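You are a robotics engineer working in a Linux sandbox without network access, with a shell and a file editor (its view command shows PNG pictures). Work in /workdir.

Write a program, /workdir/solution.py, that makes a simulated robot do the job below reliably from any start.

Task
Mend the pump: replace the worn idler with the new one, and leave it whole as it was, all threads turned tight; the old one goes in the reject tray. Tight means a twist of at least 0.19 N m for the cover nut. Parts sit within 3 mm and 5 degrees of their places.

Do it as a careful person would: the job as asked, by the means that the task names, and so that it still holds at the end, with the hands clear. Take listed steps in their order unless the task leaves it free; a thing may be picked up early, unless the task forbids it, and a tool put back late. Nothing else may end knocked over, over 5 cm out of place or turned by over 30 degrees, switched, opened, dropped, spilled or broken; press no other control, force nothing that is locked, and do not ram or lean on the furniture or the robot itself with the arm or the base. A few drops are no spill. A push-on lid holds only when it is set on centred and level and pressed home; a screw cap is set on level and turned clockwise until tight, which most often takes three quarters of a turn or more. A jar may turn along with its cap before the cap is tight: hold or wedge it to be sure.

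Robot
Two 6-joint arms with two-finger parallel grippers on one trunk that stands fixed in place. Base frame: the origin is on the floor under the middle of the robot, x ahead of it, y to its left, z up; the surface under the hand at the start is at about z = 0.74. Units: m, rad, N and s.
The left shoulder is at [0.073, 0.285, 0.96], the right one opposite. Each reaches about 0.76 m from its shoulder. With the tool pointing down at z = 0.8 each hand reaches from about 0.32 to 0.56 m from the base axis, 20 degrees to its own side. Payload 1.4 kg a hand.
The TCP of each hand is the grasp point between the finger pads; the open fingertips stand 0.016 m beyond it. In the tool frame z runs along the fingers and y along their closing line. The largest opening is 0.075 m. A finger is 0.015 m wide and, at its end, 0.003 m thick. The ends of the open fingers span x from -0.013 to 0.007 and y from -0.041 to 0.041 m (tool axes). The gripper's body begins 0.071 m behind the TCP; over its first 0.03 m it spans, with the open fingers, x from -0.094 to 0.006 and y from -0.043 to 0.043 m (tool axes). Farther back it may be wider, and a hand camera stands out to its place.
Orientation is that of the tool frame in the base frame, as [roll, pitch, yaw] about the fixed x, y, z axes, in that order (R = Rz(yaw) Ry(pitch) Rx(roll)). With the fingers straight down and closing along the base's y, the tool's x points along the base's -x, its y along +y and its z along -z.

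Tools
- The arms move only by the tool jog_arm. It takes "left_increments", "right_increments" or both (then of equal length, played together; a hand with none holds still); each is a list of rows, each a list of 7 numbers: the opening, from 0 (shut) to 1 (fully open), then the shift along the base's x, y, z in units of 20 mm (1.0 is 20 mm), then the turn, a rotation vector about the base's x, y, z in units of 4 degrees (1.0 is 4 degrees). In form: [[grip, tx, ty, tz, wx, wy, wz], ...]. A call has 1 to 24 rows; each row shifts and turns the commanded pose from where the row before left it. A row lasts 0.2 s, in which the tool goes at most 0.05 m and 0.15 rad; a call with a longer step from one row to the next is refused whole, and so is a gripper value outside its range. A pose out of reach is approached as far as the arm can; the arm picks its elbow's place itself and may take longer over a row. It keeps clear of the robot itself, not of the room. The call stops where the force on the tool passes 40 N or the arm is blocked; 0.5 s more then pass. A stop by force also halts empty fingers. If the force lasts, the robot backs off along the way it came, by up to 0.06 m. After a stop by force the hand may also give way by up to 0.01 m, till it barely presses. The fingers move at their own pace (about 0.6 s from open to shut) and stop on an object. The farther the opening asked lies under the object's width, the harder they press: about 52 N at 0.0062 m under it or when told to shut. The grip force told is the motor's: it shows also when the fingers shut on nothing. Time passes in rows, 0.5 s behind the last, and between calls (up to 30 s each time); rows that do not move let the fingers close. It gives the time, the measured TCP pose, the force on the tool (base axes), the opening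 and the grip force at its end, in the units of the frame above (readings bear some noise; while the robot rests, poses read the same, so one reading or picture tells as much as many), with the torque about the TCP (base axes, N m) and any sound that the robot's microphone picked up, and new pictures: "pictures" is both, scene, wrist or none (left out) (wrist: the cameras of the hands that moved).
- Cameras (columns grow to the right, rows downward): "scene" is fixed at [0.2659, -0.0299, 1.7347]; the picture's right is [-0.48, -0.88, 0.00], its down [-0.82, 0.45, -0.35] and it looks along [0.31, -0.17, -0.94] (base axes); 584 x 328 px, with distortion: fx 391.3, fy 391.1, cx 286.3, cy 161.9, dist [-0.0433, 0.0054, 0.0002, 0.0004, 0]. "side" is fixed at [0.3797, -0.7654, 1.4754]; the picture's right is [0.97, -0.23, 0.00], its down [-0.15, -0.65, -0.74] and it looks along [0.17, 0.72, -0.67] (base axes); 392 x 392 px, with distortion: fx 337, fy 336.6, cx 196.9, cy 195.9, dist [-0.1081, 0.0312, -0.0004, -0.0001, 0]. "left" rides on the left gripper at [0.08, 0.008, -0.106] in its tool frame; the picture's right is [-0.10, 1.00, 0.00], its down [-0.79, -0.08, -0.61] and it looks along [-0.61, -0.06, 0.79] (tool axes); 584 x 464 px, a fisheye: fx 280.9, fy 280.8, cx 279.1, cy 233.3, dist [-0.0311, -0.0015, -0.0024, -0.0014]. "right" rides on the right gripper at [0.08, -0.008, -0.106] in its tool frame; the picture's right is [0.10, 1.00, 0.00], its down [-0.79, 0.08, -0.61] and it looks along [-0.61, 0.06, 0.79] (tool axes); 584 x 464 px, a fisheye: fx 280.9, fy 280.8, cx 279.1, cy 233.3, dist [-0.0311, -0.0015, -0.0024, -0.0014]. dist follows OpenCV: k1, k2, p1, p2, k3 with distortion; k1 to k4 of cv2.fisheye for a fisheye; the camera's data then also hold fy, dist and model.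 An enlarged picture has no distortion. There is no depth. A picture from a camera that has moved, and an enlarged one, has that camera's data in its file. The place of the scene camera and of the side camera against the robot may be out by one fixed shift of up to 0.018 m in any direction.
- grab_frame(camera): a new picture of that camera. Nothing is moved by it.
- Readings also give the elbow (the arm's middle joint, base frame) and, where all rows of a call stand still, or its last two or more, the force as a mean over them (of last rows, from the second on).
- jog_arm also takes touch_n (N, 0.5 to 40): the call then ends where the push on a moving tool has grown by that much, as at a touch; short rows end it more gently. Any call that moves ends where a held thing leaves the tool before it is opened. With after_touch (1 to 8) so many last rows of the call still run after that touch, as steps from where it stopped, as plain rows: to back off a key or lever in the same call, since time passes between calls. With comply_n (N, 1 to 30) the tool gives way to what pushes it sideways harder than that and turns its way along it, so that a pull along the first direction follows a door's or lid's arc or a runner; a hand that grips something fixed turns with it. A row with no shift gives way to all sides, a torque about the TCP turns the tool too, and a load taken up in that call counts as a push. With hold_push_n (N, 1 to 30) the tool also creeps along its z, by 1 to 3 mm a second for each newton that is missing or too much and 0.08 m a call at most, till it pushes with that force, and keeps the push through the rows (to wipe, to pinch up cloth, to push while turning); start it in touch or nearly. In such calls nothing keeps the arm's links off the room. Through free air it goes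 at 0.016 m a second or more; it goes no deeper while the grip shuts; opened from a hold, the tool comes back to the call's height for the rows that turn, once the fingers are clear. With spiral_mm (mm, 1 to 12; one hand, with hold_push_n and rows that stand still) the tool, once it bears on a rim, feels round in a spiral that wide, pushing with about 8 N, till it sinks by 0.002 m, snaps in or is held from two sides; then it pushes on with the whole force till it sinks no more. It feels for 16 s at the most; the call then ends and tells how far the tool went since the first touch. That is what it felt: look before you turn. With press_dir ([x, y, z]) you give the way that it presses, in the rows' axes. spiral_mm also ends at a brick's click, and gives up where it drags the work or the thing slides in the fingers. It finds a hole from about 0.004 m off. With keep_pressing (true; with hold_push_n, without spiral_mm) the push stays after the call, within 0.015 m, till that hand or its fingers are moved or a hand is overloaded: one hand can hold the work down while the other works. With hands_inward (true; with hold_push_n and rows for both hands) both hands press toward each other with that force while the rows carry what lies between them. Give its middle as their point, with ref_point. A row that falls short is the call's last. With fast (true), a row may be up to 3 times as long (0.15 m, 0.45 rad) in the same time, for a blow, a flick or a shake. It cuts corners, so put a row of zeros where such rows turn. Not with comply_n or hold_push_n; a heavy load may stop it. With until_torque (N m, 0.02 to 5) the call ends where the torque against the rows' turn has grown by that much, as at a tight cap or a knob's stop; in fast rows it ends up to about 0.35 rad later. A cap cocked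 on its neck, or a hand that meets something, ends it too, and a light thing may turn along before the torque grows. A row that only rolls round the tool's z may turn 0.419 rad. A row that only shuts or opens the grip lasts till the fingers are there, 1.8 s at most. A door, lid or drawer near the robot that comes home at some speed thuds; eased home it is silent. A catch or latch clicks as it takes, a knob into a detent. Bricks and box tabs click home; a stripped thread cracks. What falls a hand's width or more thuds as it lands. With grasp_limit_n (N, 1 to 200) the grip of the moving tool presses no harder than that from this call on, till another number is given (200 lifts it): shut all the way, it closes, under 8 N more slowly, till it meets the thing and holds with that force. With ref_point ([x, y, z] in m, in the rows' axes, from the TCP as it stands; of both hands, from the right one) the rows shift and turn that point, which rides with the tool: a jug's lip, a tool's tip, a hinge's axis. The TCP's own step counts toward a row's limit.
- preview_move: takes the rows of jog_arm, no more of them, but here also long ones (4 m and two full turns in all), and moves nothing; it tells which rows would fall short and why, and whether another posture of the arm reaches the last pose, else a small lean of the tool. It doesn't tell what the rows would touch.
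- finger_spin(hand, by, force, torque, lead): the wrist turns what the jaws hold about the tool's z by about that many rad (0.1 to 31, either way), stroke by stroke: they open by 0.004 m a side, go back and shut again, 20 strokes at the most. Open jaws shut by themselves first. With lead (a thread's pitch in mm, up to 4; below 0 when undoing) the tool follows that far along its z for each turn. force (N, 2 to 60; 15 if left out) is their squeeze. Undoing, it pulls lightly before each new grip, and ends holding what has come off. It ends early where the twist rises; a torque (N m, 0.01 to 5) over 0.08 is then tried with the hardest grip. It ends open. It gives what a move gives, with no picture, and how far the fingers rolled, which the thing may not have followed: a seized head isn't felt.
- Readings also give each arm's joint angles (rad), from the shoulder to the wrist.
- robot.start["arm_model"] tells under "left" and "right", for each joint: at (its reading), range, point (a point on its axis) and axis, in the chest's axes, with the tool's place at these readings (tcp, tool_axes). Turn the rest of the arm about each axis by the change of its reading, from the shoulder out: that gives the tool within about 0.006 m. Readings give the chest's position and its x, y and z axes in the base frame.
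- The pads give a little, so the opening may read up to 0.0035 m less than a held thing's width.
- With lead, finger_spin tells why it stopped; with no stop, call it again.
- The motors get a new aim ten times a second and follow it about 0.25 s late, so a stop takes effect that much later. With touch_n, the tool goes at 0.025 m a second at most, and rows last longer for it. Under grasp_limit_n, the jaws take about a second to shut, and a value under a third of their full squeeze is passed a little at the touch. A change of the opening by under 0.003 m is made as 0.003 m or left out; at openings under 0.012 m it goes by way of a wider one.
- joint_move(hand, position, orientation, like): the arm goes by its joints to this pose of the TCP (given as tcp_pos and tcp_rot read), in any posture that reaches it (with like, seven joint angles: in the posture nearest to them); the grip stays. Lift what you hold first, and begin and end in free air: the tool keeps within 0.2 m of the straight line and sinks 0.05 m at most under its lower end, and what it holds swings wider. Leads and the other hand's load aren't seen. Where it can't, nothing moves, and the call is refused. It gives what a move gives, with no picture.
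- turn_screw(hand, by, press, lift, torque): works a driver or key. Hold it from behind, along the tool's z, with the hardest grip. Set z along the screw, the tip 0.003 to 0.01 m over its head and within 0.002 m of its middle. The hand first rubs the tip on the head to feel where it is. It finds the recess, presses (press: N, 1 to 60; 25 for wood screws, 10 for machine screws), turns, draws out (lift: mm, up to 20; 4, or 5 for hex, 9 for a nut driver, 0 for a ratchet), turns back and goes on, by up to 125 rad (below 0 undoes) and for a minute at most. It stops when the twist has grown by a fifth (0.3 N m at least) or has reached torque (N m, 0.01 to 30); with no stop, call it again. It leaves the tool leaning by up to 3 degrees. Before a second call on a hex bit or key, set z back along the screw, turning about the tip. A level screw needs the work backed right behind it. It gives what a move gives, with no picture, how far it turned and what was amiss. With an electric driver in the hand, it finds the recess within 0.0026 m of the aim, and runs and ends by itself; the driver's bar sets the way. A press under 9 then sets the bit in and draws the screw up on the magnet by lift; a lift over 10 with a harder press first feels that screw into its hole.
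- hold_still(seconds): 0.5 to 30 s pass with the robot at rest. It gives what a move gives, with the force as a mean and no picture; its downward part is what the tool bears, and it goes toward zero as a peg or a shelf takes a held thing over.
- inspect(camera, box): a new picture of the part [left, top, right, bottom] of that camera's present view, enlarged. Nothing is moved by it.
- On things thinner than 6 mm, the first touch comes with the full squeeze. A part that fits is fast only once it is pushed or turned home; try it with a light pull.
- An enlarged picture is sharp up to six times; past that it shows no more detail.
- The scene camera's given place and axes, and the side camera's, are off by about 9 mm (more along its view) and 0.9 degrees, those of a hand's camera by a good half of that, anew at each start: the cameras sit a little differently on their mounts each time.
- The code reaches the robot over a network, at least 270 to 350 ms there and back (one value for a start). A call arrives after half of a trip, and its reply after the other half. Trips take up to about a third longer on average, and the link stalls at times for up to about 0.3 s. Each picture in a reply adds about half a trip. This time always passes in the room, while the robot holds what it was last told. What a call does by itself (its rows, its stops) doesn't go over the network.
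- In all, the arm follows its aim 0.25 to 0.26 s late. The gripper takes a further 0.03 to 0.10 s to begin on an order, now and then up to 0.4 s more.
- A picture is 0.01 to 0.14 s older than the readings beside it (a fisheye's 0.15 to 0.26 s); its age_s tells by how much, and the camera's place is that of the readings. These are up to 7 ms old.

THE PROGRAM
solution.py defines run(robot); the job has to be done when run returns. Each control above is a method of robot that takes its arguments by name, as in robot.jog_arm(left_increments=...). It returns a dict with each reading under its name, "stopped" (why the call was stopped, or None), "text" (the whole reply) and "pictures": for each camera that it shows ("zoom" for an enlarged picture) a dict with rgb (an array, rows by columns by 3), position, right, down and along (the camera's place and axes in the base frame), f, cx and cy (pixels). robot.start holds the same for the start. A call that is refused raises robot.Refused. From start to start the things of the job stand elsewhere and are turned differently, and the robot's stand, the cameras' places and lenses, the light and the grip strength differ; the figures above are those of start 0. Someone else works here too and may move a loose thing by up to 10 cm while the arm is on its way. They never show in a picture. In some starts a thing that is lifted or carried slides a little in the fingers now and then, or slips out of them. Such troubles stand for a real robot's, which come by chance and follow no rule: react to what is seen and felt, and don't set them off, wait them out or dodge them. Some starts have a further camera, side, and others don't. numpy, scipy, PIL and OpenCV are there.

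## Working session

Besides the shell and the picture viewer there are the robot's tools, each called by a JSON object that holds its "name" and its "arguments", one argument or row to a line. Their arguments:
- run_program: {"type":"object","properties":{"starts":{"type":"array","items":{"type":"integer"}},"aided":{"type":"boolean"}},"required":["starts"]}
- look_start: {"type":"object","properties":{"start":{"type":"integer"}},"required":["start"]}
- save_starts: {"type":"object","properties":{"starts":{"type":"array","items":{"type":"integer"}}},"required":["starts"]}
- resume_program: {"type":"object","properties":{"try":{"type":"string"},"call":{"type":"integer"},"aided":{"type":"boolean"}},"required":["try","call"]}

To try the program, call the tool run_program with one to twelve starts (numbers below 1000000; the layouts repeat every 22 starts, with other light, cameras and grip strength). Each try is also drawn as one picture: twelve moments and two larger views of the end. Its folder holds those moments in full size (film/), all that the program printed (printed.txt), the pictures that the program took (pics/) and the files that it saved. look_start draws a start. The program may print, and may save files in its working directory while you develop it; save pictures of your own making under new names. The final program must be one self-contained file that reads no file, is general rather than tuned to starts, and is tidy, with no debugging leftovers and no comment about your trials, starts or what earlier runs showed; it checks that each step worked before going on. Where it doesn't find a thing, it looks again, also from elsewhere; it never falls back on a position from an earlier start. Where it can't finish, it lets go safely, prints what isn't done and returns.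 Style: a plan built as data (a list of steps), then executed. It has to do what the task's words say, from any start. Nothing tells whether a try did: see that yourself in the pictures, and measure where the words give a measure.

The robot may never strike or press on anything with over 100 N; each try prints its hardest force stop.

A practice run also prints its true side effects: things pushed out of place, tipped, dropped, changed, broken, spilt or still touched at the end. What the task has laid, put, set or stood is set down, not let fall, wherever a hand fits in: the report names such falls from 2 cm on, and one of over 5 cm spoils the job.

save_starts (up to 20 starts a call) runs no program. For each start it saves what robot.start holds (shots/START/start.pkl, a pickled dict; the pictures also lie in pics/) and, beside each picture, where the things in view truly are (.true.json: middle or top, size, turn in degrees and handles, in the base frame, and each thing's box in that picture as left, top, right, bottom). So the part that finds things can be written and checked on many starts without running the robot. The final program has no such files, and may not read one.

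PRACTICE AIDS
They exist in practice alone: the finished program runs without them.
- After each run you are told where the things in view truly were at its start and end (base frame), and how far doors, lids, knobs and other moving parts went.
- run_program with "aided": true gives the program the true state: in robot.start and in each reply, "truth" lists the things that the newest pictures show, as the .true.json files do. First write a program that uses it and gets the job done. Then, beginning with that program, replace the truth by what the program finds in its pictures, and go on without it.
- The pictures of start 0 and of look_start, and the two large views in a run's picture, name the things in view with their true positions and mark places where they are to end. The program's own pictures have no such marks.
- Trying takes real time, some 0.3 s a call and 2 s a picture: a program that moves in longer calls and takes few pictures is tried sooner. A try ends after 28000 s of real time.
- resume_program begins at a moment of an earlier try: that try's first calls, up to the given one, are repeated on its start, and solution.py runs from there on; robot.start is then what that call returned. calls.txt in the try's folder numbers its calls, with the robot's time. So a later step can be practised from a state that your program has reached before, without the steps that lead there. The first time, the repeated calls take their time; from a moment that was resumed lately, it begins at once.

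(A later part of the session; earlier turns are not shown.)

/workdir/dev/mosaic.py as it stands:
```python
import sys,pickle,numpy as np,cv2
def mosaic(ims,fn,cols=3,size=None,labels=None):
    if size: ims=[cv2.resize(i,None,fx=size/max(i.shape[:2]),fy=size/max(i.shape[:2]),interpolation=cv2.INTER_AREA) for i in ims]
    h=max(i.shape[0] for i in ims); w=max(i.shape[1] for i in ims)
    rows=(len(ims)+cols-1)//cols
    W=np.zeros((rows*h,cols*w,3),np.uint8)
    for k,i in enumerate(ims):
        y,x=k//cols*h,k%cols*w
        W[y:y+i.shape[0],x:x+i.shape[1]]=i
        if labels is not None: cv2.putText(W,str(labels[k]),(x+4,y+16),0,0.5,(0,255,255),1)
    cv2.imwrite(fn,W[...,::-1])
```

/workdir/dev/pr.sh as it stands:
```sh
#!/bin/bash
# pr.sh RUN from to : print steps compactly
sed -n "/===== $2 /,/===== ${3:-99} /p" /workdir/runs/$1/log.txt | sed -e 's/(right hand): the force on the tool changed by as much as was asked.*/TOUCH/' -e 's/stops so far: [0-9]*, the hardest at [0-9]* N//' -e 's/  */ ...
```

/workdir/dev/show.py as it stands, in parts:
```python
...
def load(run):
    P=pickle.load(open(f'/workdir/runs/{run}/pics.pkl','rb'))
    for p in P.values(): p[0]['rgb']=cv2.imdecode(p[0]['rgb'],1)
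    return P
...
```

{"name": "run_program", "arguments": {
  "starts": [100,101,102,103,104,106,108,110,111,127,129,131],
  "aided": true
}}

```text
start 100: the program ran to its end; ended at 1630 s after 829 calls; force stops 0; side effects: none; picture: runs/040_start100/film.png
truly, at the start (base frame, m): idler middle [0.511, -0.377, 0.76], turned 40.0 degrees; pump cover middle [0.52, -0.2, 0.792], turned -90.0 degrees; pump pulley middle [0.52, -0.182, 0.83], turned -90.0 degrees; cover nut middle [0.52, -0.142, 0.806], turned -90.0 degrees; cover nut middle [0.52, -0.258, 0.806], turned -90.0 degrees; worn idler middle [0.521, -0.219, 0.784], turned 75.0 degrees; pump scrap top [0.545, 0.07, 0.744], turned -87.0 degrees; reject tray middle [0.545, 0.07, 0.754], turned -87.0 degrees
truly, at the end (base frame, m): driving gear middle [0.52, -0.182, 0.801], turned -89.0 degrees; idler middle [0.52, -0.218, 0.784], turned -16.0 degrees; pump cover middle [0.52, -0.2, 0.792], turned -90.0 degrees; pump pulley middle [0.52, -0.182, 0.83], turned -91.0 degrees; cover nut middle [0.52, -0.142, 0.806], turned -43.0 degrees; cover nut middle [0.52, -0.258, 0.806], turned 63.0 degrees; worn idler middle [0.538, 0.061, 0.764], turned 30.0 degrees; pump scrap top [0.545, 0.07, 0.744], turned -87.0 degrees; reject tray middle [0.545, 0.07, 0.754], turned -87.0 degrees; safety goggles middle [0.675, -0.46, 0.777], turned -102.0 degrees; rubber mallet middle [0.705, 0.13, 0.769], turned -86.0 degrees
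NOTE dropped pulley [-14.9  -98.11 114.83] r[-0.46 -0.3   1.58] tilt1
Setback: the pulley left the fingers.
Setback: the pulley lies otherwise than it seemed.
FINISHED #829 t1629.5 cpu175

start 101: the program ran to its end; ended at 2152 s after 1047 calls; force stops 0; side effects: none; picture: runs/040_start101/film.png
truly, at the start (base frame, m): idler middle [0.368, -0.258, 0.76], turned -89.0 degrees; pump cover middle [0.52, -0.15, 0.792], turned -90.0 degrees; pump pulley middle [0.52, -0.132, 0.83], turned -90.0 degrees; cover nut middle [0.52, -0.092, 0.806], turned -90.0 degrees; cover nut middle [0.52, -0.208, 0.806], turned -90.0 degrees; worn idler middle [0.521, -0.169, 0.784], turned 75.0 degrees; pump scrap top [0.545, 0.12, 0.744], turned -87.0 degrees; reject tray middle [0.545, 0.12, 0.754], turned -87.0 degrees; safety goggles middle [0.675, -0.41, 0.777], turned -102.0 degrees
truly, at the end (base frame, m): driving gear middle [0.52, -0.132, 0.801], turned -91.0 degrees; idler middle [0.52, -0.168, 0.784], turned -165.0 degrees; pump cover middle [0.52, -0.15, 0.792], turned -90.0 degrees; pump pulley middle [0.52, -0.132, 0.83], turned -93.0 degrees; cover nut middle [0.52, -0.092, 0.806], turned 59.0 degrees; cover nut middle [0.52, -0.208, 0.806], turned -3.0 degrees; worn idler middle [0.541, 0.113, 0.764], turned 31.0 degrees; pump scrap top [0.545, 0.12, 0.744], turned -87.0 degrees; safety goggles middle [0.675, -0.41, 0.777], turned -102.0 degrees; reject tray middle [0.545, 0.12, 0.754], turned -87.0 degrees
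NOTE dropped cover [-0.34  1.96 88.19] r[0.1  0.13 0.26] tilt0
Setback: the cover left the fingers.
NOTE dropped first nut [152.61 -23.86  93.45] r[-0.4   0.1  76.14] tilt0
Setback: the first nut left the fingers.
NOTE dropped second nut [-55.9    0.66  81.73] r[ -0.22  -0.82 104.18] tilt1
Setback: the second nut left the fingers.
NOTE dropped pulley [-14.18  -2.11 105.53] r[ 0.26 -0.86 -2.28] tilt1
Setback: the pulley left the fingers.
FINISHED #1047 t2152.3 cpu271

start 102: the program ran to its end; ended at 1686 s after 830 calls; force stops 0; side effects: none; picture: runs/040_start102/film.png
truly, at the start (base frame, m): idler middle [0.443, -0.12, 0.76], turned -45.0 degrees; pump cover middle [0.52, -0.15, 0.792], turned -90.0 degrees; pump pulley middle [0.52, -0.132, 0.83], turned -90.0 degrees; cover nut middle [0.52, -0.092, 0.806], turned -90.0 degrees; cover nut middle [0.52, -0.208, 0.806], turned -90.0 degrees; worn idler middle [0.521, -0.169, 0.784], turned 75.0 degrees; pump scrap top [0.545, 0.12, 0.744], turned -87.0 degrees; reject tray middle [0.545, 0.12, 0.754], turned -87.0 degrees; safety goggles middle [0.675, -0.41, 0.777], turned -102.0 degrees
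truly, at the end (base frame, m): driving gear middle [0.52, -0.132, 0.801], turned -90.0 degrees; idler middle [0.52, -0.168, 0.784], turned -165.0 degrees; pump cover middle [0.52, -0.15, 0.792], turned -90.0 degrees; pump pulley middle [0.52, -0.132, 0.83], turned -94.0 degrees; cover nut middle [0.52, -0.092, 0.806], turned -27.0 degrees; cover nut middle [0.52, -0.208, 0.806], turned 55.0 degrees; worn idler middle [0.544, 0.117, 0.764], turned 30.0 degrees; pump scrap top [0.545, 0.12, 0.744], turned -87.0 degrees; safety goggles middle [0.675, -0.41, 0.777], turned -102.0 degrees; reject tray middle [0.545, 0.12, 0.754], turned -87.0 degrees
FINISHED #830 t1686.2 cpu176

start 103: the program ran to its end; ended at 2614 s after 1056 calls; force stops 0; side effects: none; picture: runs/040_start103/film.png
truly, at the start (base frame, m): idler middle [0.442, -0.043, 0.76], turned -131.0 degrees; pump cover middle [0.47, -0.2, 0.792], turned -90.0 degrees; pump pulley middle [0.47, -0.182, 0.83], turned -90.0 degrees; cover nut middle [0.47, -0.142, 0.806], turned -90.0 degrees; cover nut middle [0.47, -0.258, 0.806], turned -90.0 degrees; worn idler middle [0.471, -0.219, 0.784], turned 75.0 degrees; pump scrap top [0.495, 0.07, 0.744], turned -87.0 degrees; reject tray middle [0.495, 0.07, 0.754], turned -87.0 degrees; safety goggles middle [0.625, -0.46, 0.777], turned -102.0 degrees; rubber mallet middle [0.655, 0.13, 0.769], turned -86.0 degrees
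truly, at the end (base frame, m): driving gear middle [0.47, -0.182, 0.801], turned -90.0 degrees; idler middle [0.47, -0.218, 0.784], turned -46.0 degrees; pump cover middle [0.47, -0.2, 0.792], turned -90.0 degrees; pump pulley middle [0.47, -0.182, 0.83], turned -91.0 degrees; cover nut middle [0.47, -0.142, 0.806], turned -37.0 degrees; cover nut middle [0.47, -0.258, 0.806], turned 62.0 degrees; worn idler middle [0.481, 0.044, 0.764], turned 30.0 degrees; pump scrap top [0.495, 0.07, 0.744], turned -87.0 degrees; safety goggles middle [0.625, -0.46, 0.777], turned -102.0 degrees; reject tray middle [0.495, 0.07, 0.754], turned -87.0 degrees; rubber mallet middle [0.655, 0.13, 0.769], turned -86.0 degrees
Setback: the pulley left the fingers.
NOTE dropped second nut [-112.42 -117.25   25.15] r[-0.51  0.24  0.99] tilt1
Setback: the second nut left the fingers.
NOTE dropped new idler [  5.07  -5.78 112.25] r[ -1.29   0.19 -97.49] tilt1
Setback: the new idler left the fingers.
Setback: the new idler does not stay where it was put.
NOTE dropped cover [157.44 -83.5  113.55] r[  -1.52   -2.83 -104.79] tilt3
Setback: the cover left the fingers.
FINISHED #1056 t2614.0 cpu854

start 104: the program ran to its end; ended at 2231 s after 1066 calls; force stops 0; side effects: none; picture: runs/040_start104/film.png
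truly, at the start (base frame, m): idler middle [0.436, -0.321, 0.76], turned 103.0 degrees; pump cover middle [0.47, -0.2, 0.792], turned -90.0 degrees; pump pulley middle [0.47, -0.182, 0.83], turned -90.0 degrees; cover nut middle [0.47, -0.142, 0.806], turned -90.0 degrees; cover nut middle [0.47, -0.258, 0.806], turned -90.0 degrees; worn idler middle [0.471, -0.219, 0.784], turned 75.0 degrees; pump scrap top [0.495, 0.07, 0.744], turned -87.0 degrees; reject tray middle [0.495, 0.07, 0.754], turned -87.0 degrees; safety goggles middle [0.625, -0.46, 0.777], turned -102.0 degrees
truly, at the end (base frame, m): driving gear middle [0.47, -0.182, 0.801], turned -92.0 degrees; idler middle [0.47, -0.218, 0.784], turned 45.0 degrees; pump cover middle [0.469, -0.2, 0.792], turned -90.0 degrees; pump pulley middle [0.47, -0.182, 0.83], turned -93.0 degrees; cover nut middle [0.47, -0.142, 0.806], turned -14.0 degrees; cover nut middle [0.47, -0.258, 0.806], turned 83.0 degrees; worn idler middle [0.49, 0.043, 0.764], turned 46.0 degrees; pump scrap top [0.495, 0.07, 0.744], turned -87.0 degrees; safety goggles middle [0.625, -0.46, 0.777], turned -102.0 degrees; reject tray middle [0.495, 0.07, 0.754], turned -87.0 degrees; rubber mallet middle [0.655, 0.13, 0.769], turned -86.0 degrees
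NOTE dropped pulley [-117.93 -100.27  112.64] r[-0.26 -0.11 26.24] tilt0
Setback: the pulley left the fingers.
NOTE dropped first nut [ 51.61 -78.24  76.09] r[ -3.39   1.48 139.27] tilt3
Setback: the first nut left the fingers.
NOTE dropped cover [-0.06  0.48 81.78] r[-0.11  0.36  0.52] tilt0
Setback: the cover left the fingers.
NOTE dropped worn idler [15.79  0.11 96.15] r[-0.16  0.02 15.34] tilt0
Setback: the worn idler left the fingers.
Setback: the cover left the fingers.
Setback: the first nut left the fingers.
Setback: the second nut left the fingers.
FINISHED #1066 t2231.3 cpu361

start 106: the program ran to its end; ended at 2744 s after 1094 calls; force stops 0; side effects: none; picture: runs/040_start106/film.png
truly, at the start (base frame, m): idler middle [0.368, -0.266, 0.76], turned -170.0 degrees; pump cover middle [0.47, -0.15, 0.792], turned -90.0 degrees; pump pulley middle [0.47, -0.132, 0.83], turned -90.0 degrees; cover nut middle [0.47, -0.092, 0.806], turned -90.0 degrees; cover nut middle [0.47, -0.208, 0.806], turned -90.0 degrees; worn idler middle [0.471, -0.169, 0.784], turned 75.0 degrees; pump scrap top [0.495, 0.12, 0.744], turned -87.0 degrees; reject tray middle [0.495, 0.12, 0.754], turned -87.0 degrees; safety goggles middle [0.625, -0.41, 0.777], turned -102.0 degrees
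truly, at the end (base frame, m): driving gear middle [0.47, -0.132, 0.801], turned -90.0 degrees; idler middle [0.47, -0.168, 0.784], turned -136.0 degrees; pump cover middle [0.47, -0.15, 0.792], turned -90.0 degrees; pump pulley middle [0.47, -0.132, 0.83], turned -92.0 degrees; cover nut middle [0.47, -0.092, 0.806], turned -135.0 degrees; cover nut middle [0.47, -0.208, 0.806], turned 58.0 degrees; worn idler middle [0.498, 0.121, 0.764], turned 46.0 degrees; pump scrap top [0.496, 0.12, 0.744], turned -87.0 degrees; safety goggles middle [0.625, -0.41, 0.777], turned -102.0 degrees; reject tray middle [0.496, 0.12, 0.754], turned -87.0 degrees; rubber mallet middle [0.655, 0.18, 0.769], turned -86.0 degrees
NOTE dropped second nut [-128.64  -99.73    6.24] r[-0.23  0.12  1.1 ] tilt0
NOTE dropped worn idler [-268.16   18.44   89.91] r[  5.08   9.11 -29.11] tilt10
Setback: the worn idler left the fingers.
NOTE dropped new idler [ 49.31 -45.31 113.1 ] r[ -3.19   2.02 -40.91] tilt4
Setback: the new idler left the fingers.
Setback: the new idler is not where it was.
Setback: the new idler is not where it was.
Setback: the new idler is not where it was.
NOTE dropped cover [185.54 -63.35 116.07] r[ -0.79  -1.24 -65.7 ] tilt1
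Setback: the cover left the fingers.
NOTE dropped second nut [-72.42 -32.48  80.78] r[-1.86 -4.22 59.91] tilt4
Setback: the second nut left the fingers.
FINISHED #1094 t2743.9 cpu912

start 108: the program ran to its end; ended at 5104 s after 1235 calls; force stops 0; side effects: pump worn was dropped, not set down; picture: runs/040_start108/film.png
truly, at the start (base frame, m): idler middle [0.605, -0.212, 0.76], turned 38.0 degrees; pump cover middle [0.52, -0.15, 0.792], turned -90.0 degrees; pump pulley middle [0.52, -0.132, 0.83], turned -90.0 degrees; cover nut middle [0.52, -0.092, 0.806], turned -90.0 degrees; cover nut middle [0.52, -0.208, 0.806], turned -90.0 degrees; worn idler middle [0.521, -0.169, 0.784], turned 75.0 degrees; pump scrap top [0.545, 0.12, 0.744], turned -87.0 degrees; reject tray middle [0.545, 0.12, 0.754], turned -87.0 degrees; safety goggles middle [0.675, -0.41, 0.777], turned -102.0 degrees
truly, at the end (base frame, m): driving gear middle [0.52, -0.132, 0.801], turned -90.0 degrees; idler middle [0.605, -0.212, 0.76], turned 38.0 degrees; pump cover middle [0.387, -0.346, 0.75], turned 136.0 degrees; pump pulley middle [0.375, -0.141, 0.748], turned -76.0 degrees; cover nut middle [0.388, -0.036, 0.75], turned -43.0 degrees; cover nut middle [0.48, -0.299, 0.75], turned -21.0 degrees; worn idler middle [0.545, 0.018, 0.761], turned 112.0 degrees; pump scrap top [0.545, 0.12, 0.744], turned -87.0 degrees; reject tray middle [0.545, 0.12, 0.754], turned -87.0 degrees
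NOTE dropped second nut [-72.96 -40.28  75.03] r[-1.4  -3.96 59.92] tilt4
Setback: the second nut left the fingers.
NOTE dropped worn idler [-223.62    5.34  121.45] r[ 20.55 -10.5  126.74] tilt19
Setback: the worn idler left the fingers.
Setback: the worn idler is not where it was.
Setback: the worn idler is not where it was.
Setback: the worn idler is not where it was.
Setback: the worn idler is not where it was.
Setback: the worn idler is not where it was.
Setback: the worn idler is not where it was.
Setback: the worn idler is not where it was.
raise Hopeless(f"the {part.name} is nowhere to be seen")
<run_path>.Hopeless: the worn idler is nowhere to be seen

start 110: the program ran to its end; ended at 1750 s after 835 calls; force stops 0; side effects: none; picture: runs/040_start110/film.png
truly, at the start (base frame, m): idler middle [0.614, -0.168, 0.76], turned -140.0 degrees; pump cover middle [0.47, -0.2, 0.792], turned -90.0 degrees; pump pulley middle [0.47, -0.182, 0.83], turned -90.0 degrees; cover nut middle [0.47, -0.142, 0.806], turned -90.0 degrees; cover nut middle [0.47, -0.258, 0.806], turned -90.0 degrees; worn idler middle [0.471, -0.219, 0.784], turned 75.0 degrees; pump scrap top [0.495, 0.07, 0.744], turned -87.0 degrees; reject tray middle [0.495, 0.07, 0.754], turned -87.0 degrees; safety goggles middle [0.625, -0.46, 0.777], turned -102.0 degrees
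truly, at the end (base frame, m): driving gear middle [0.47, -0.182, 0.801], turned -91.0 degrees; idler middle [0.47, -0.218, 0.784], turned -75.0 degrees; pump cover middle [0.47, -0.2, 0.792], turned -90.0 degrees; pump pulley middle [0.47, -0.182, 0.83], turned -93.0 degrees; cover nut middle [0.47, -0.142, 0.806], turned -38.0 degrees; cover nut middle [0.47, -0.258, 0.806], turned -51.0 degrees; worn idler middle [0.491, 0.044, 0.764], turned 30.0 degrees; pump scrap top [0.495, 0.07, 0.744], turned -87.0 degrees; reject tray middle [0.495, 0.07, 0.754], turned -87.0 degrees; safety goggles middle [0.625, -0.46, 0.777], turned -102.0 degrees; rubber mallet middle [0.655, 0.13, 0.769], turned -86.0 degrees
NOTE dropped pulley [ -23.52 -146.74   25.72] r[-0.67  0.03 29.97] tilt1
Setback: the pulley left the fingers.
NOTE dropped first nut [87.92 -5.79 73.52] r[ -4.18   2.24 162.06] tilt3
Setback: the first nut left the fingers.
FINISHED #835 t1749.6 cpu206

start 111: the program ran to its end; ended at 1982 s after 924 calls; force stops 0; side effects: none; picture: runs/040_start111/film.png
truly, at the start (base frame, m): idler middle [0.379, -0.291, 0.76], turned -85.0 degrees; pump cover middle [0.47, -0.1, 0.792], turned -90.0 degrees; pump pulley middle [0.47, -0.082, 0.83], turned -90.0 degrees; cover nut middle [0.47, -0.042, 0.806], turned -90.0 degrees; cover nut middle [0.47, -0.158, 0.806], turned -90.0 degrees; worn idler middle [0.471, -0.119, 0.784], turned 75.0 degrees; pump scrap top [0.495, 0.17, 0.744], turned -87.0 degrees; reject tray middle [0.495, 0.17, 0.754], turned -87.0 degrees; safety goggles middle [0.625, -0.36, 0.777], turned -102.0 degrees
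truly, at the end (base frame, m): driving gear middle [0.47, -0.082, 0.802], turned -91.0 degrees; idler middle [0.47, -0.118, 0.784], turned -15.0 degrees; pump cover middle [0.47, -0.1, 0.792], turned -90.0 degrees; pump pulley middle [0.47, -0.082, 0.83], turned -90.0 degrees; cover nut middle [0.47, -0.042, 0.806], turned -34.0 degrees; cover nut middle [0.47, -0.158, 0.806], turned -67.0 degrees; worn idler middle [0.49, 0.161, 0.764], turned 34.0 degrees; pump scrap top [0.495, 0.17, 0.744], turned -87.0 degrees; safety goggles middle [0.625, -0.36, 0.777], turned -102.0 degrees; reject tray middle [0.495, 0.17, 0.754], turned -87.0 degrees
NOTE dropped cover [-1.05  1.6  85.63] r[-0.    0.18  0.12] tilt0
Setback: the cover left the fingers.
NOTE dropped new idler [ 91.65 -42.64 111.41] r[ -4.13   1.6  -38.89] tilt4
Setback: the new idler left the fingers.
NOTE dropped first nut [129.69   0.09  61.32] r[ -3.05   0.34 112.47] tilt3
Setback: the first nut left the fingers.
NOTE dropped pulley [-15.03  -1.99 108.22] r[-0.45 -0.96 -0.98] tilt1
Setback: the pulley left the fingers.
FINISHED #924 t1981.8 cpu281

start 127: the program ran to its end; ended at 1890 s after 930 calls; force stops 0; side effects: none; picture: runs/040_start127/film.png
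truly, at the start (base frame, m): idler middle [0.357, -0.205, 0.76], turned -94.0 degrees; pump cover middle [0.47, -0.2, 0.792], turned -90.0 degrees; pump pulley middle [0.47, -0.182, 0.83], turned -90.0 degrees; cover nut middle [0.47, -0.142, 0.806], turned -90.0 degrees; cover nut middle [0.47, -0.258, 0.806], turned -90.0 degrees; worn idler middle [0.471, -0.219, 0.784], turned 75.0 degrees; pump scrap top [0.458, -0.06, 0.744], turned -173.0 degrees; reject tray middle [0.458, -0.06, 0.754], turned -173.0 degrees; safety goggles middle [0.625, -0.46, 0.777], turned -102.0 degrees; rubber mallet middle [0.655, 0.13, 0.769], turned -86.0 degrees
truly, at the end (base frame, m): driving gear middle [0.47, -0.182, 0.801], turned -90.0 degrees; idler middle [0.47, -0.218, 0.784], turned 165.0 degrees; pump cover middle [0.47, -0.2, 0.792], turned -90.0 degrees; pump pulley middle [0.47, -0.182, 0.83], turned -93.0 degrees; cover nut middle [0.47, -0.142, 0.806], turned -11.0 degrees; cover nut middle [0.47, -0.258, 0.806], turned 61.0 degrees; worn idler middle [0.48, -0.061, 0.764], turned 177.0 degrees; pump scrap top [0.458, -0.06, 0.744], turned -173.0 degrees; reject tray middle [0.458, -0.06, 0.754], turned -173.0 degrees; safety goggles middle [0.625, -0.46, 0.777], turned -102.0 degrees; rubber mallet middle [0.655, 0.13, 0.769], turned -86.0 degrees
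NOTE dropped pulley [-17.15   0.36  99.9 ] r[-0.27 -0.09 -0.  ] tilt0
Setback: the pulley left the fingers.
Setback: the second nut left the fingers.
NOTE dropped cover [155.07 -45.85 110.63] r[ -1.16  -0.75 -53.18] tilt1
Setback: the cover left the fingers.
Setback: the cover had to be pushed clear.
Setback: the cover had to be pushed clear.
NOTE dropped new idler [   5.29 -110.98   60.37] r[ 0.11  0.01 26.64] tilt0
Setback: the new idler left the fingers.
NOTE dropped second nut [-57.86   0.57  68.95] r[  0.27   0.16 -34.25] tilt0
Setback: the arm was stopped: the held thing left the tool.
FINISHED #930 t1889.7 cpu211

start 129: the program ran to its end; ended at 1793 s after 879 calls; force stops 0; side effects: pump worn was dropped, not set down; picture: runs/040_start129/film.png
truly, at the start (base frame, m): idler middle [0.334, -0.199, 0.76], turned -78.0 degrees; pump cover middle [0.47, -0.2, 0.792], turned -90.0 degrees; pump pulley middle [0.47, -0.182, 0.83], turned -90.0 degrees; cover nut middle [0.47, -0.142, 0.806], turned -90.0 degrees; cover nut middle [0.47, -0.258, 0.806], turned -90.0 degrees; worn idler middle [0.471, -0.219, 0.784], turned 75.0 degrees; pump scrap top [0.495, 0.07, 0.744], turned -87.0 degrees; reject tray middle [0.495, 0.07, 0.754], turned -87.0 degrees; safety goggles middle [0.625, -0.46, 0.777], turned -102.0 degrees
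truly, at the end (base frame, m): driving gear middle [0.47, -0.182, 0.801], turned -90.0 degrees; idler middle [0.47, -0.218, 0.784], turned -166.0 degrees; pump cover middle [0.47, -0.201, 0.792], turned -90.0 degrees; pump pulley middle [0.47, -0.182, 0.83], turned -93.0 degrees; cover nut middle [0.47, -0.142, 0.806], turned -48.0 degrees; cover nut middle [0.47, -0.258, 0.806], turned -131.0 degrees; worn idler middle [0.484, 0.046, 0.764], turned 16.0 degrees; pump scrap top [0.493, 0.07, 0.744], turned -88.0 degrees; reject tray middle [0.493, 0.07, 0.754], turned -88.0 degrees; safety goggles middle [0.625, -0.46, 0.777], turned -102.0 degrees; rubber mallet middle [0.655, 0.13, 0.769], turned -86.0 degrees
NOTE dropped worn idler [-249.48   13.26   55.26] r[ -0.33  -0.17 -29.21] tilt0
Setback: the worn idler left the fingers.
NOTE dropped first nut [133.24  -4.84  91.7 ] r[ -2.77   0.94 100.57] tilt3
Setback: the first nut left the fingers.
NOTE dropped pulley [-129.11 -115.51  110.55] r[ 0.11  0.06 30.65] tilt0
Setback: the pulley left the fingers.
FINISHED #879 t1792.6 cpu208

start 131: the program ran to its end; ended at 1754 s after 899 calls; force stops 0; side effects: none; picture: runs/040_start131/film.png
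truly, at the start (base frame, m): driving gear middle [0.47, -0.232, 0.801], turned -90.0 degrees; idler middle [0.33, -0.304, 0.76], turned -177.0 degrees; pump cover middle [0.47, -0.25, 0.792], turned -90.0 degrees; pump pulley middle [0.47, -0.232, 0.83], turned -90.0 degrees; cover nut middle [0.47, -0.192, 0.806], turned -90.0 degrees; cover nut middle [0.47, -0.308, 0.806], turned -90.0 degrees; worn idler middle [0.471, -0.269, 0.784], turned 75.0 degrees; pump scrap top [0.495, 0.02, 0.744], turned -87.0 degrees; reject tray middle [0.495, 0.02, 0.754], turned -87.0 degrees; safety goggles middle [0.625, -0.51, 0.777], turned -102.0 degrees
truly, at the end (base frame, m): driving gear middle [0.47, -0.232, 0.801], turned -90.0 degrees; idler middle [0.47, -0.268, 0.784], turned -166.0 degrees; pump cover middle [0.469, -0.25, 0.792], turned -90.0 degrees; pump pulley middle [0.47, -0.232, 0.83], turned -93.0 degrees; cover nut middle [0.47, -0.192, 0.806], turned -24.0 degrees; cover nut middle [0.47, -0.308, 0.806], turned -2.0 degrees; worn idler middle [0.492, 0.018, 0.764], turned 15.0 degrees; pump scrap top [0.495, 0.02, 0.744], turned -87.0 degrees; reject tray middle [0.495, 0.02, 0.754], turned -87.0 degrees; rubber mallet middle [0.655, 0.08, 0.769], turned -86.0 degrees; safety goggles middle [0.625, -0.51, 0.777], turned -102.0 degrees
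Setback: the cover left the fingers.
Setback: the cover had to be pushed clear.
Setback: the cover had to be pushed clear.
NOTE dropped new idler [13.5  -4.88 69.51] r[ -0.93   1.26 -74.  ] tilt1
Setback: the new idler left the fingers.
Setback: the first nut lies otherwise than it seemed.
FINISHED #899 t1753.7 cpu187
```

```bash
cd /workdir && W=200 dev/pr.sh 040_start129 7 8 | head -70
```

```text
===== 7 discard ('worn idler',) #338 t693.2 cpu78
> fetch(worn idler, .) #338 t693.2
  = grip_for(worn idler, .) -> grip w13 o33 [ 5.24 -1.4 37.6 ] yaw-15.0 lean20.0
  > take(worn idler, grip w13 o33 [ 5.24 -1.4 37.6 ] yaw-15.0 lean20.0) #338 t693.2
    see #341 0.92/712 jump [2.24 0.73 0.23] r[ 0.01 0.03 -0.01] tool [ 27.07 -0.98 104.45] yaw-0.9 lean19.3
    > steer(worn idler, ., 0.0030) #341 t702.2
      see #343 0.91/673 jump [-1.93 -0.34 -0.15] r[-0.08 0.06 0.49] tool [21.1 -1.78 91.13] yaw0.8 lean20.1
    > steer(worn idler, ., 0.0012) #343 t706.0
      see #345 0.90/562 jump [ 0.33 0.03 -0.29] r[0.03 0.03 0.28] tool [23.67 0.48 65.16] yaw0.2 lean19.7
    #347 {'grasp_limit_n': 60} t714.8 F[-3.2, -0.4, 3.0] M[-0.05, -0.03, -0.04] w0.013 g51.2 
  > lift() #347 t714.8
    #348 {'touch_n': 20} t717.0 F[0.0, 0.5, -3.1] M[-0.01, 0.01, -0.01] w0.013 g50.6 
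= choose_goal(.) -> [-250.08 17.62 -0.08] r[ 0. 0. -30.] tilt0
#350 {} t724.1 F[-0.1, -0.3, 0.8] M[-0.01, 0.05, 0.05] w0.017 g0.0 heard: thud
NOTE dropped worn idler [-249.48 13.26 55.26] r[ -0.33 -0.17 -29.21] tilt0
Setback: the worn idler left the fingers.
ASTRAY worn idler state 353
> find(worn idler) #353 t727.6
  > overlook([-121.68 -140.85 202.49] yaw-50.4 lean2.9) #353 t727.6
    see #356 0.76/637 jump [ 0.7 -1.48 -0.67] r[0.65 0.14 0.06] tool [-121.07 -143.76 200.5 ] yaw-50.5 lean3.1
  = overlook([-121.68 -140.85 202.49] yaw-50.4 lean2.9) -> .
  examine #358 worn idler False 0.15/27 0.26/41 guess [18. 0. 24.] -> 
  examine #359 worn idler False 0.17/29 0.24/41 guess [-208.8 -19.76 0. ] -> 
  examine #360 worn idler True 0.54/96 0.53/95 guess [-238.8 1.84 0. ] -> [-234. -5.5 9.89] r[ 0. 0. -20.04] tilt0
FOUND 360 [-234. -5.5 9.89] r[ 0. 0. -20.04] tilt0 base [463.23 36.66 766.96]
TRUTH [('idler', [0.334, -0.199, 0.76], 0), ('worn idler', [0.469, 0.035, 0.764], 0)]
> fetch(worn idler, .) #360 t732.6
  = grip_for(worn idler, .) -> grip w13 o33 [ 4.7 -2.71 37.6 ] yaw-30.0 lean20.0
  > take(worn idler, grip w13 o33 [ 4.7 -2.71 37.6 ] yaw-30.0 lean20.0) #360 t732.6
    examine #363 worn idler True 0.71/127 0.72/129 guess [-234. -5.5 9.89] -> [-238.39 -0.02 8.08] r[ 0. 0. -19.85] tilt0
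    > steer(worn idler, ., 0.0030) #363 t742.9
      examine #365 worn idler True 0.69/122 0.68/121 guess [-238.39 -0.02 8.08] -> [-236.96 0.54 8.08] r[ 0. 0. -20.36] tilt0
    > steer(worn idler, ., 0.0012) #365 t746.9
      examine #367 worn idler True 0.66/116 0.67/117 guess [-236.96 0.54 8.08] -> [-237.26 1.36 7.13] r[ 0. 0. -20.65] tilt0
    #369 {'grasp_limit_n': 60} t756.3 F[0.4, 0.7, 3.1] M[-0.06, -0.04, -0.06] w0.0132 g51.4 
  > lift() #369 t756.3
    #370 {'touch_n': 20} t757.9 F[1.0, -0.1, -3.1] M[0.01, 0.0, -0.01] w0.0132 g50.9 
= choose_goal(.) -> [-250.08 17.62 -0.08] r[ 0. 0. -15.] tilt0
examine #373 tray True 0.93/208 0.95/211 guess [-272.6 26.39 -4.08] -> [-271.81 27.1 6.27] r[0. 0. 2.38] tilt0
= choose_goal(.) -> [-249.42 18.02 10.27] r[ 0. 0. -15.] tilt0
> set_down([-249.42 18.02 10.27] r[ 0. 0. -15.] tilt0) #373 t761.9
  #376 {'touch_n': 6} t769.6 F[-4.4, -3.1, -1.7] M[-0.02, -0.03, 0.01] w0.0132 g51.1 stopped in row 10 TOUCH
  examine #379 worn idler True 0.70/124 0.69/122 guess [-248.06 16.77 8.31] -> [-247.46 15.81 10.21] r[ 0. 0. -14.79] tilt0
===== 8 read_drive () #379 t773.1 cpu87
```

```bash
cd /workdir && grep -n "FOUND\|TRUTH\|Setback\|ASTRAY\|NOTE" runs/040_start108/log.txt | cut -c1-190 | head -50; grep -n "FOUND\|TRUTH\|Setback\|ASTRAY\|NOTE" runs/040_start106/log.txt | cut -c1-190 | head -30
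```

```text
328:    NOTE dropped second nut [-72.96 -40.28  75.03] r[-1.4  -3.96 59.92] tilt4
329:Setback: the second nut left the fingers.
330:ASTRAY second nut state 361
338:FOUND 366 [-61.57 -20.25  57.46] r[ 0.    0.   60.05] tilt0 base [501.56 -90.8  802.95]
339:TRUTH [('cover nut', [0.5, -0.088, 0.806], 0), ('cover nut', [0.48, -0.299, 0.75], 0)]
390:NOTE dropped worn idler [-223.62    5.34  121.45] r[ 20.55 -10.5  126.74] tilt19
391:Setback: the worn idler left the fingers.
392:ASTRAY worn idler state 424
404:FOUND 433 [-222.62  -32.85   41.63] yaw-98.1 lean50.9 base [474.97  71.95 766.42]
405:TRUTH [('idler', [0.605, -0.212, 0.76], 0), ('worn idler', [0.545, 0.018, 0.761], 90)]
412:Setback: the worn idler is not where it was.
413:ASTRAY worn idler state 436
550:FOUND 567 [-222.29  -41.1    48.43] yaw-101.5 lean51.3 base [468.45  70.03 774.78]
551:TRUTH [('idler', [0.605, -0.212, 0.76], 0), ('worn idler', [0.545, 0.018, 0.761], 90)]
558:Setback: the worn idler is not where it was.
559:ASTRAY worn idler state 570
696:FOUND 700 [-221.26  -41.73   49.17] yaw-105.2 lean51.6 base [467.83  69.39 774.66]
697:TRUTH [('idler', [0.605, -0.212, 0.76], 0), ('worn idler', [0.545, 0.018, 0.761], 90)]
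704:Setback: the worn idler is not where it was.
705:ASTRAY worn idler state 703
841:FOUND 833 [-236.31  -41.47   48.56] yaw-99.1 lean48.8 base [469.67  84.38 775.13]
842:TRUTH [('idler', [0.605, -0.212, 0.76], 0), ('worn idler', [0.545, 0.018, 0.761], 90)]
849:Setback: the worn idler is not where it was.
850:ASTRAY worn idler state 836
959:FOUND 938 [-221.57  -22.96   27.07] yaw-101.6 lean55.7 base [485.84  69.   755.53]
960:TRUTH [('idler', [0.605, -0.212, 0.76], 0), ('worn idler', [0.545, 0.018, 0.761], 90)]
967:Setback: the worn idler is not where it was.
968:ASTRAY worn idler state 941
987:FOUND 958 [-224.56  -41.54   49.74] yaw-92.0 lean49.3 base [469.58  72.06 775.4 ]
988:TRUTH [('idler', [0.605, -0.212, 0.76], 0), ('worn idler', [0.545, 0.018, 0.761], 90)]
995:Setback: the worn idler is not where it was.
996:ASTRAY worn idler state 961
1133:FOUND 1091 [-236.02  -42.32   49.6 ] yaw-98.0 lean49.0 base [469.13  84.45 775.88]
1134:TRUTH [('idler', [0.605, -0.212, 0.76], 0), ('worn idler', [0.545, 0.018, 0.761], 90)]
1141:Setback: the worn idler is not where it was.
1142:ASTRAY worn idler state 1094
1289:TRUTH [('idler', [0.605, -0.212, 0.76], 0), ('worn idler', [0.545, 0.018, 0.761], 90)]
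1298:    try: _find(job,part,*a); say('FOUND',job.robot.n,fmt(part.place),'base',apply(job.arm.in_base(part.place),part.shape.middle)*1000)
269:    NOTE dropped second nut [-128.64  -99.73    6.24] r[-0.23  0.12  1.1 ] tilt0
303:NOTE dropped worn idler [-268.16   18.44   89.91] r[  5.08   9.11 -29.11] tilt10
304:Setback: the worn idler left the fingers.
305:ASTRAY worn idler state 327
312:FOUND 333 [-279.09   44.76   11.23] r[  0.     0.   -43.84] tilt0 base [523.32 130.87 769.01]
313:TRUTH [('idler', [0.368, -0.266, 0.76], 0), ('worn idler', [0.522, 0.133, 0.764], 0)]
350:  NOTE dropped new idler [ 49.31 -45.31 113.1 ] r[ -3.19   2.02 -40.91] tilt4
351:Setback: the new idler left the fingers.
352:ASTRAY new idler state 371
370:FOUND 386 [ 135.16 -145.7    20.68] r[ 86.54 -41.78 -26.52] tilt95 base [ 318.62 -271.58  755.38]
371:TRUTH [('idler', [0.306, -0.273, 0.761], 90), ('worn idler', [0.498, 0.121, 0.764], 0)]
384:Setback: the new idler is not where it was.
385:ASTRAY new idler state 395
438:FOUND 445 [ 138.05 -148.4    23.08] r[ 82.27 -48.66 -20.67] tilt95 base [ 317.11 -274.91  758.75]
439:TRUTH [('idler', [0.306, -0.273, 0.761], 90), ('worn idler', [0.498, 0.121, 0.764], 0)]
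451:Setback: the new idler is not where it was.
452:ASTRAY new idler state 454
502:FOUND 499 [ 135.49 -150.28   11.38] r[ 77.8  -39.25 -27.83] tilt86 base [ 314.52 -272.96  748.83]
503:TRUTH [('idler', [0.306, -0.274, 0.76], 90), ('worn idler', [0.498, 0.121, 0.764], 0)]
514:Setback: the new idler is not where it was.
515:ASTRAY new idler state 506
566:FOUND 553 [ 137.33 -150.59   16.65] r[ 80.95 -36.91 -30.96] tilt88 base [ 314.43 -274.47  754.07]
567:TRUTH [('idler', [0.306, -0.274, 0.76], 90), ('worn idler', [0.498, 0.121, 0.764], 0)]
632:  NOTE dropped cover [185.54 -63.35 116.07] r[ -0.79  -1.24 -65.7 ] tilt1
633:Setback: the cover left the fingers.
634:ASTRAY cover state 635
641:FOUND 641 [221.06 -93.19   0.85] r[  0.    0.  -81.6] tilt0 base [ 385.76 -372.03  750.02]
642:TRUTH [('cover nut', [0.366, -0.022, 0.75], 0), ('cover nut', [0.475, -0.304, 0.75], 0)]
712:  NOTE dropped second nut [-72.42 -32.48  80.78] r[-1.86 -4.22 59.91] tilt4
713:Setback: the second nut left the fingers.
```

```bash
cd /workdir && python3 - <<'E'
import pickle
for run,ns in (('040_start129',range(347,380)),('040_start106',range(320,356))):
    L={n:(name,k,r) for n,name,k,r in pickle.load(open(f'runs/{run}/log.pkl','rb'))}
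    print(run)
    for n in ns:
        name,k,r=L[n]
        if name=='jog_arm':
            print(n,len(k['right_increments']),r['right_tcp_pos'],r['right_gripper_width'],(r['stopped'] or '')[:40],[l for l in r['text'].split('\n') if 'heard' in l])
        else:
            t=[(t['centre'],t.get('tilt')) for t in r.get('truth',[]) if 'worn' in t['name']]
            if t: print('   ',n,t)
E
ls runs/040_start129 | head -30; grep -l "dropped, not set" runs/*/*.txt runs/*/*.json 2>/dev/null | head
```

```text
040_start129
347 1 [0.4702, -0.222, 0.8014] 0.013  []
348 7 [0.4722, -0.2224, 0.8222] 0.013  []
349 4 [0.475, -0.2215, 0.8874] 0.013  []
350 21 [0.4779, 0.0458, 0.8341] 0.017  ['heard: thud']
351 1 [0.4796, 0.0468, 0.832] 0.0  []
352 1 [0.4796, 0.0468, 0.832] 0.0  []
353 1 [0.4796, 0.047, 0.8318] 0.01  []
354 1 [0.4842, 0.0501, 0.8446] 0.01  []
355 14 [0.3278, -0.0776, 0.9406] 0.075  []
    356 [([0.469, 0.035, 0.764], 0)]
    357 [([0.469, 0.035, 0.764], 0)]
    358 [([0.469, 0.035, 0.764], 0)]
    359 [([0.469, 0.035, 0.764], 0)]
    360 [([0.469, 0.035, 0.764], 0)]
361 1 [0.3279, -0.0778, 0.9406] 0.075  []
362 14 [0.4551, 0.0273, 0.8291] 0.033  []
    363 [([0.469, 0.035, 0.764], 0)]
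364 12 [0.4676, 0.0353, 0.8113] 0.033  []
    365 [([0.469, 0.035, 0.764], 0)]
366 12 [0.466, 0.0342, 0.7865] 0.033  []
    367 [([0.469, 0.035, 0.764], 0)]
368 12 [0.4659, 0.0343, 0.7817] 0.033  []
369 1 [0.4662, 0.0343, 0.7817] 0.0132  []
370 4 [0.4666, 0.0352, 0.7892] 0.0132  []
371 4 [0.4705, 0.0381, 0.8642] 0.0132  []
372 6 [0.4749, 0.0409, 0.8156] 0.0132  []
    373 [([0.478, 0.042, 0.795], 2)]
374 3 [0.4828, 0.0457, 0.8708] 0.0132  []
375 5 [0.4786, 0.0416, 0.7958] 0.0132  []
376 10 [0.4821, 0.0447, 0.7829] 0.0132 stopped in row 10 (right hand): the forc []
377 1 [0.4818, 0.0446, 0.7832] 0.0333  []
378 5 [0.4836, 0.0463, 0.8073] 0.0333  []
    379 [([0.484, 0.046, 0.764], 0)]
040_start106
320 10 [0.4688, -0.1756, 0.7978] 0.0332  []
321 1 [0.4689, -0.1755, 0.798] 0.0131  []
322 7 [0.4688, -0.1753, 0.8188] 0.0131  []
323 4 [0.4696, -0.1745, 0.8844] 0.0131  []
324 20 [0.4803, 0.1029, 0.8617] 0.0172  ['heard: thud']
325 1 [0.4822, 0.1048, 0.8616] 0.0  []
326 1 [0.4822, 0.1048, 0.8616] 0.0  []
327 1 [0.4823, 0.1044, 0.8617] 0.01  []
328 1 [0.4818, 0.105, 0.8611] 0.01  []
329 17 [0.3077, -0.0651, 0.938] 0.075  []
    330 [([0.522, 0.133, 0.764], 0)]
    331 [([0.522, 0.133, 0.764], 0)]
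    332 [([0.522, 0.133, 0.764], 0)]
    333 [([0.522, 0.133, 0.764], 0)]
334 1 [0.3077, -0.065, 0.9378] 0.075  []
335 18 [0.5095, 0.1183, 0.8271] 0.0326  []
    336 [([0.522, 0.133, 0.764], 0)]
337 12 [0.5196, 0.1254, 0.8071] 0.0326  []
    338 [([0.522, 0.133, 0.764], 0)]
339 12 [0.5191, 0.1254, 0.7817] 0.0326  []
    340 [([0.522, 0.133, 0.764], 0)]
341 12 [0.5196, 0.1258, 0.7784] 0.0326  []
342 1 [0.5198, 0.1261, 0.7783] 0.0131  []
343 4 [0.5173, 0.1249, 0.7833] 0.0131  []
344 4 [0.52, 0.1287, 0.8606] 0.0131  []
345 7 [0.4931, 0.0881, 0.8161] 0.0131  []
    346 [([0.497, 0.096, 0.803], 1)]
347 3 [0.4979, 0.0918, 0.855] 0.0131  []
348 11 [0.4922, 0.1079, 0.7956] 0.0131  []
349 10 [0.4961, 0.1109, 0.7789] 0.0131 stopped in row 10 (right hand): the forc []
350 11 [0.4965, 0.1121, 0.7789] 0.0131 stopped in row 4 (right hand): the force []
351 1 [0.4956, 0.1121, 0.7773] 0.0332  []
352 6 [0.4992, 0.1126, 0.8052] 0.0332  []
    353 [([0.498, 0.121, 0.764], 0)]
354 2 [0.5013, 0.114, 0.841] 0.0332  []
355 17 [0.466, -0.1352, 0.8698] 0.0332  []
calls.txt
film
film.png
log.pkl
log.txt
pics
pics.pkl
printed.txt
solution.py
state_1.pkl
state_145.pkl
state_20.pkl
state_321.pkl
state_338.pkl
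state_353.pkl
state_379.pkl
state_382.pkl
state_39.pkl
state_425.pkl
state_429.pkl
state_464.pkl
state_479.pkl
state_5.pkl
state_556.pkl
state_587.pkl
state_677.pkl
state_828.pkl
state_831.pkl
state_845.pkl
state_877.pkl
```

```bash
cd /workdir; sed -n 392,450p runs/040_start108/log.txt | cut -c1-170
```

```text
ASTRAY worn idler state 424
> find(worn idler) #424 t860.5
  > overlook([ -71.   -188.32  204.26] yaw-51.8 lean3.2) #424 t860.5
    see #427 0.78/515 jump [ 6.57 -2.93 -1.45] r[1.09 0.54 0.26] tool [ -66.63 -187.73  207.36] yaw-51.2 lean0.9
  = overlook([ -71.   -188.32  204.26] yaw-51.8 lean3.2) -> .
  examine #429 worn idler False 0.15/27 0.19/33 guess [18.  0. 24.] -> 
  examine #430 worn idler False 0.20/30 0.22/37 guess [-210.12   54.39    0.  ] -> 
  examine #431 worn idler False 0.18/31 0.18/32 guess [-158.52   11.19    0.  ] -> 
  examine #432 worn idler False 0.21/37 0.29/49 guess [-180.12   48.39    0.  ] -> 
  > hunt(worn idler, .) #432 t865.7
    any_way_up #433 [-223.44    5.58   19.5 ] 0.63/228 like 0.43 [-222.62  -32.85   41.63] yaw-8.1 lean50.9
  = hunt(worn idler, .) -> True
FOUND 433 [-222.62  -32.85   41.63] yaw-98.1 lean50.9 base [474.97  71.95 766.42]
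TRUTH [('idler', [0.605, -0.212, 0.76], 0), ('worn idler', [0.545, 0.018, 0.761], 90)]
> fetch(worn idler, .) #433 t865.7
  > park(worn idler) #433 t865.7
    = any_grip(worn idler) -> grip w40 o60 [ 8.84 -1.44 11.64] r[ -7.34 -90.67  -7.22] tilt91
    > take(worn idler, grip w40 o60 [ 8.84 -1.44 11.64] r[ -7.34 -90.67  -7.22] tilt91) #433 t865.7
      any_way_up #436 [-221.77  -47.96   29.34] 0.00/0 like 0.00 
      examine #436 worn idler False 0.36/99 guess [-222.62  -32.85   41.63] -> 
Setback: the worn idler is not where it was.
ASTRAY worn idler state 436
> find(worn idler) #436 t884.0
  > overlook([  0.   0. 170.] yaw28.4 lean0.0) #436 t884.0
    see #440 0.88/790 jump [-1.59  0.93 -1.9 ] r[-0.82  0.28 -0.16] tool [ -2.78   4.34 169.25] yaw26.8 lean0.7
  = overlook([  0.   0. 170.] yaw28.4 lean0.0) -> .
  examine #442 worn idler False 0.19/20 0.19/18 guess [71.09 39.98  0.  ] -> 
  examine #443 worn idler False 0.34/40 0.30/36 guess [  -2.11 -125.62    0.  ] -> 
  examine #444 worn idler False 0.24/42 0.27/47 guess [  69.89 -328.42    0.  ] -> 
  > hunt(worn idler, .) #444 t899.1
    any_way_up #445 [-222.62  -32.85   19.5 ] 0.00/0 like 0.00 
    any_way_up #446 [-222.62 -152.85   19.5 ] 0.00/0 like 0.00 
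    any_way_up #447 [-102.62  -32.85   19.5 ] 0.00/0 like 0.00 
    any_way_up #448 [-222.62   87.15   19.5 ] 0.00/0 like 0.00 
    any_way_up #449 [-102.62 -152.85   19.5 ] 0.00/0 like 0.00 
    any_way_up #450 [-102.62   87.15   19.5 ] 0.00/0 like 0.00 
    any_way_up #451 [ 17.38 -32.85  19.5 ] 0.00/0 like 0.00 
    any_way_up #452 [-222.62  207.15   19.5 ] 0.00/0 like 0.00 
    any_way_up #453 [-102.62 -272.85   19.5 ] 0.00/0 like 0.00 
    any_way_up #454 [  17.38 -152.85   19.5 ] 0.00/0 like 0.00 
    any_way_up #455 [17.38 87.15 19.5 ] 0.00/0 like 0.00 
    any_way_up #456 [-102.62  207.15   19.5 ] 0.00/0 like 0.00 
    any_way_up #457 [  17.38 -272.85   19.5 ] 0.00/0 like 0.00 
  = hunt(worn idler, .) -> False
  > overlook([  0.   0. 170.] yaw-171.6 lean0.0) #457 t899.1
    see #461 0.84/782 jump [-2.13 -0.98  0.05] r[-0.64 -0.24  0.16] tool [ -5.84  -0.71 171.2 ] yaw-170.0 lean1.1
  = overlook([  0.   0. 170.] yaw-171.6 lean0.0) -> .
  examine #463 worn idler False 0.12/18 0.10/18 guess [131.09 -38.02   0.  ] -> 
  examine #464 worn idler False 0.28/51 0.20/35 guess [-77.71 305.18   0.  ] -> 
  examine #465 worn idler False 0.16/28 0.18/32 guess [  32.69 -370.42    0.  ] -> 
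  > hunt(worn idler, .) #465 t1031.4
    any_way_up #466 [-102.62  -32.85   19.5 ] 0.00/0 like 0.00 
    any_way_up #467 [-102.62   87.15   19.5 ] 0.00/0 like 0.00 
    any_way_up #468 [ 17.38 -32.85  19.5 ] 0.00/0 like 0.00 
    any_way_up #469 [  17.38 -152.85   19.5 ] 0.00/0 like 0.00 
    any_way_up #470 [17.38 87.15 19.5 ] 0.00/0 like 0.00 
    any_way_up #471 [-102.62  207.15   19.5 ] 0.00/0 like 0.00 
    any_way_up #472 [ 17.38 207.15  19.5 ] 0.00/0 like 0.00 
  = hunt(worn idler, .) -> False
```

```bash
cd /workdir && sed -n 451,552p runs/040_start108/log.txt | grep "overlook(.*#\|\[-102.62  -32\|\[-222.62  -32" | cut -c1-100; python3 dev/show.py 040_start108 3 500 -raw 428 433 441 447 462 466
```

```text
  > overlook([  60.78 -125.93  200.58] yaw-74.6 lean2.0) #472 t1031.4
    any_way_up #480 [-222.62  -32.85   19.5 ] 0.00/0 like 0.00 
    any_way_up #482 [-102.62  -32.85   19.5 ] 0.00/0 like 0.00 
  > overlook([ 241.95 -124.55  199.98] yaw-104.6 lean2.1) #489 t1121.5
  > overlook([ -95.43 -217.69  199.47] yaw-44.6 lean2.2) #499 t1244.4
    any_way_up #508 [-222.62  -32.85   19.5 ] 0.00/0 like 0.00 
    any_way_up #510 [-102.62  -32.85   19.5 ] 0.00/0 like 0.00 
  > overlook([ 151.28 -113.32  200.5 ] yaw-89.6 lean2.0) #520 t1298.3
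    any_way_up #528 [-102.62  -32.85   19.5 ] 0.00/0 like 0.00 
  > overlook([ -23.36 -161.53  200.23] yaw-59.6 lean2.0) #532 t1425.5
    any_way_up #540 [-222.62  -32.85   19.5 ] 0.00/0 like 0.00 
    any_way_up #542 [-102.62  -32.85   19.5 ] 0.00/0 like 0.00 
  > overlook([ 352.5  -175.08  198.7 ] yaw-124.5 lean2.4) #550 t1486.1
  > overlook([ -77.2  -200.47  199.72] yaw-48.7 lean2.2) #558 t1597.8
    any_way_up #567 [-222.62  -32.85   19.5 ] 0.69/226 like 0.51 [-222.29  -41.1    48.43] yaw-11.5 
```

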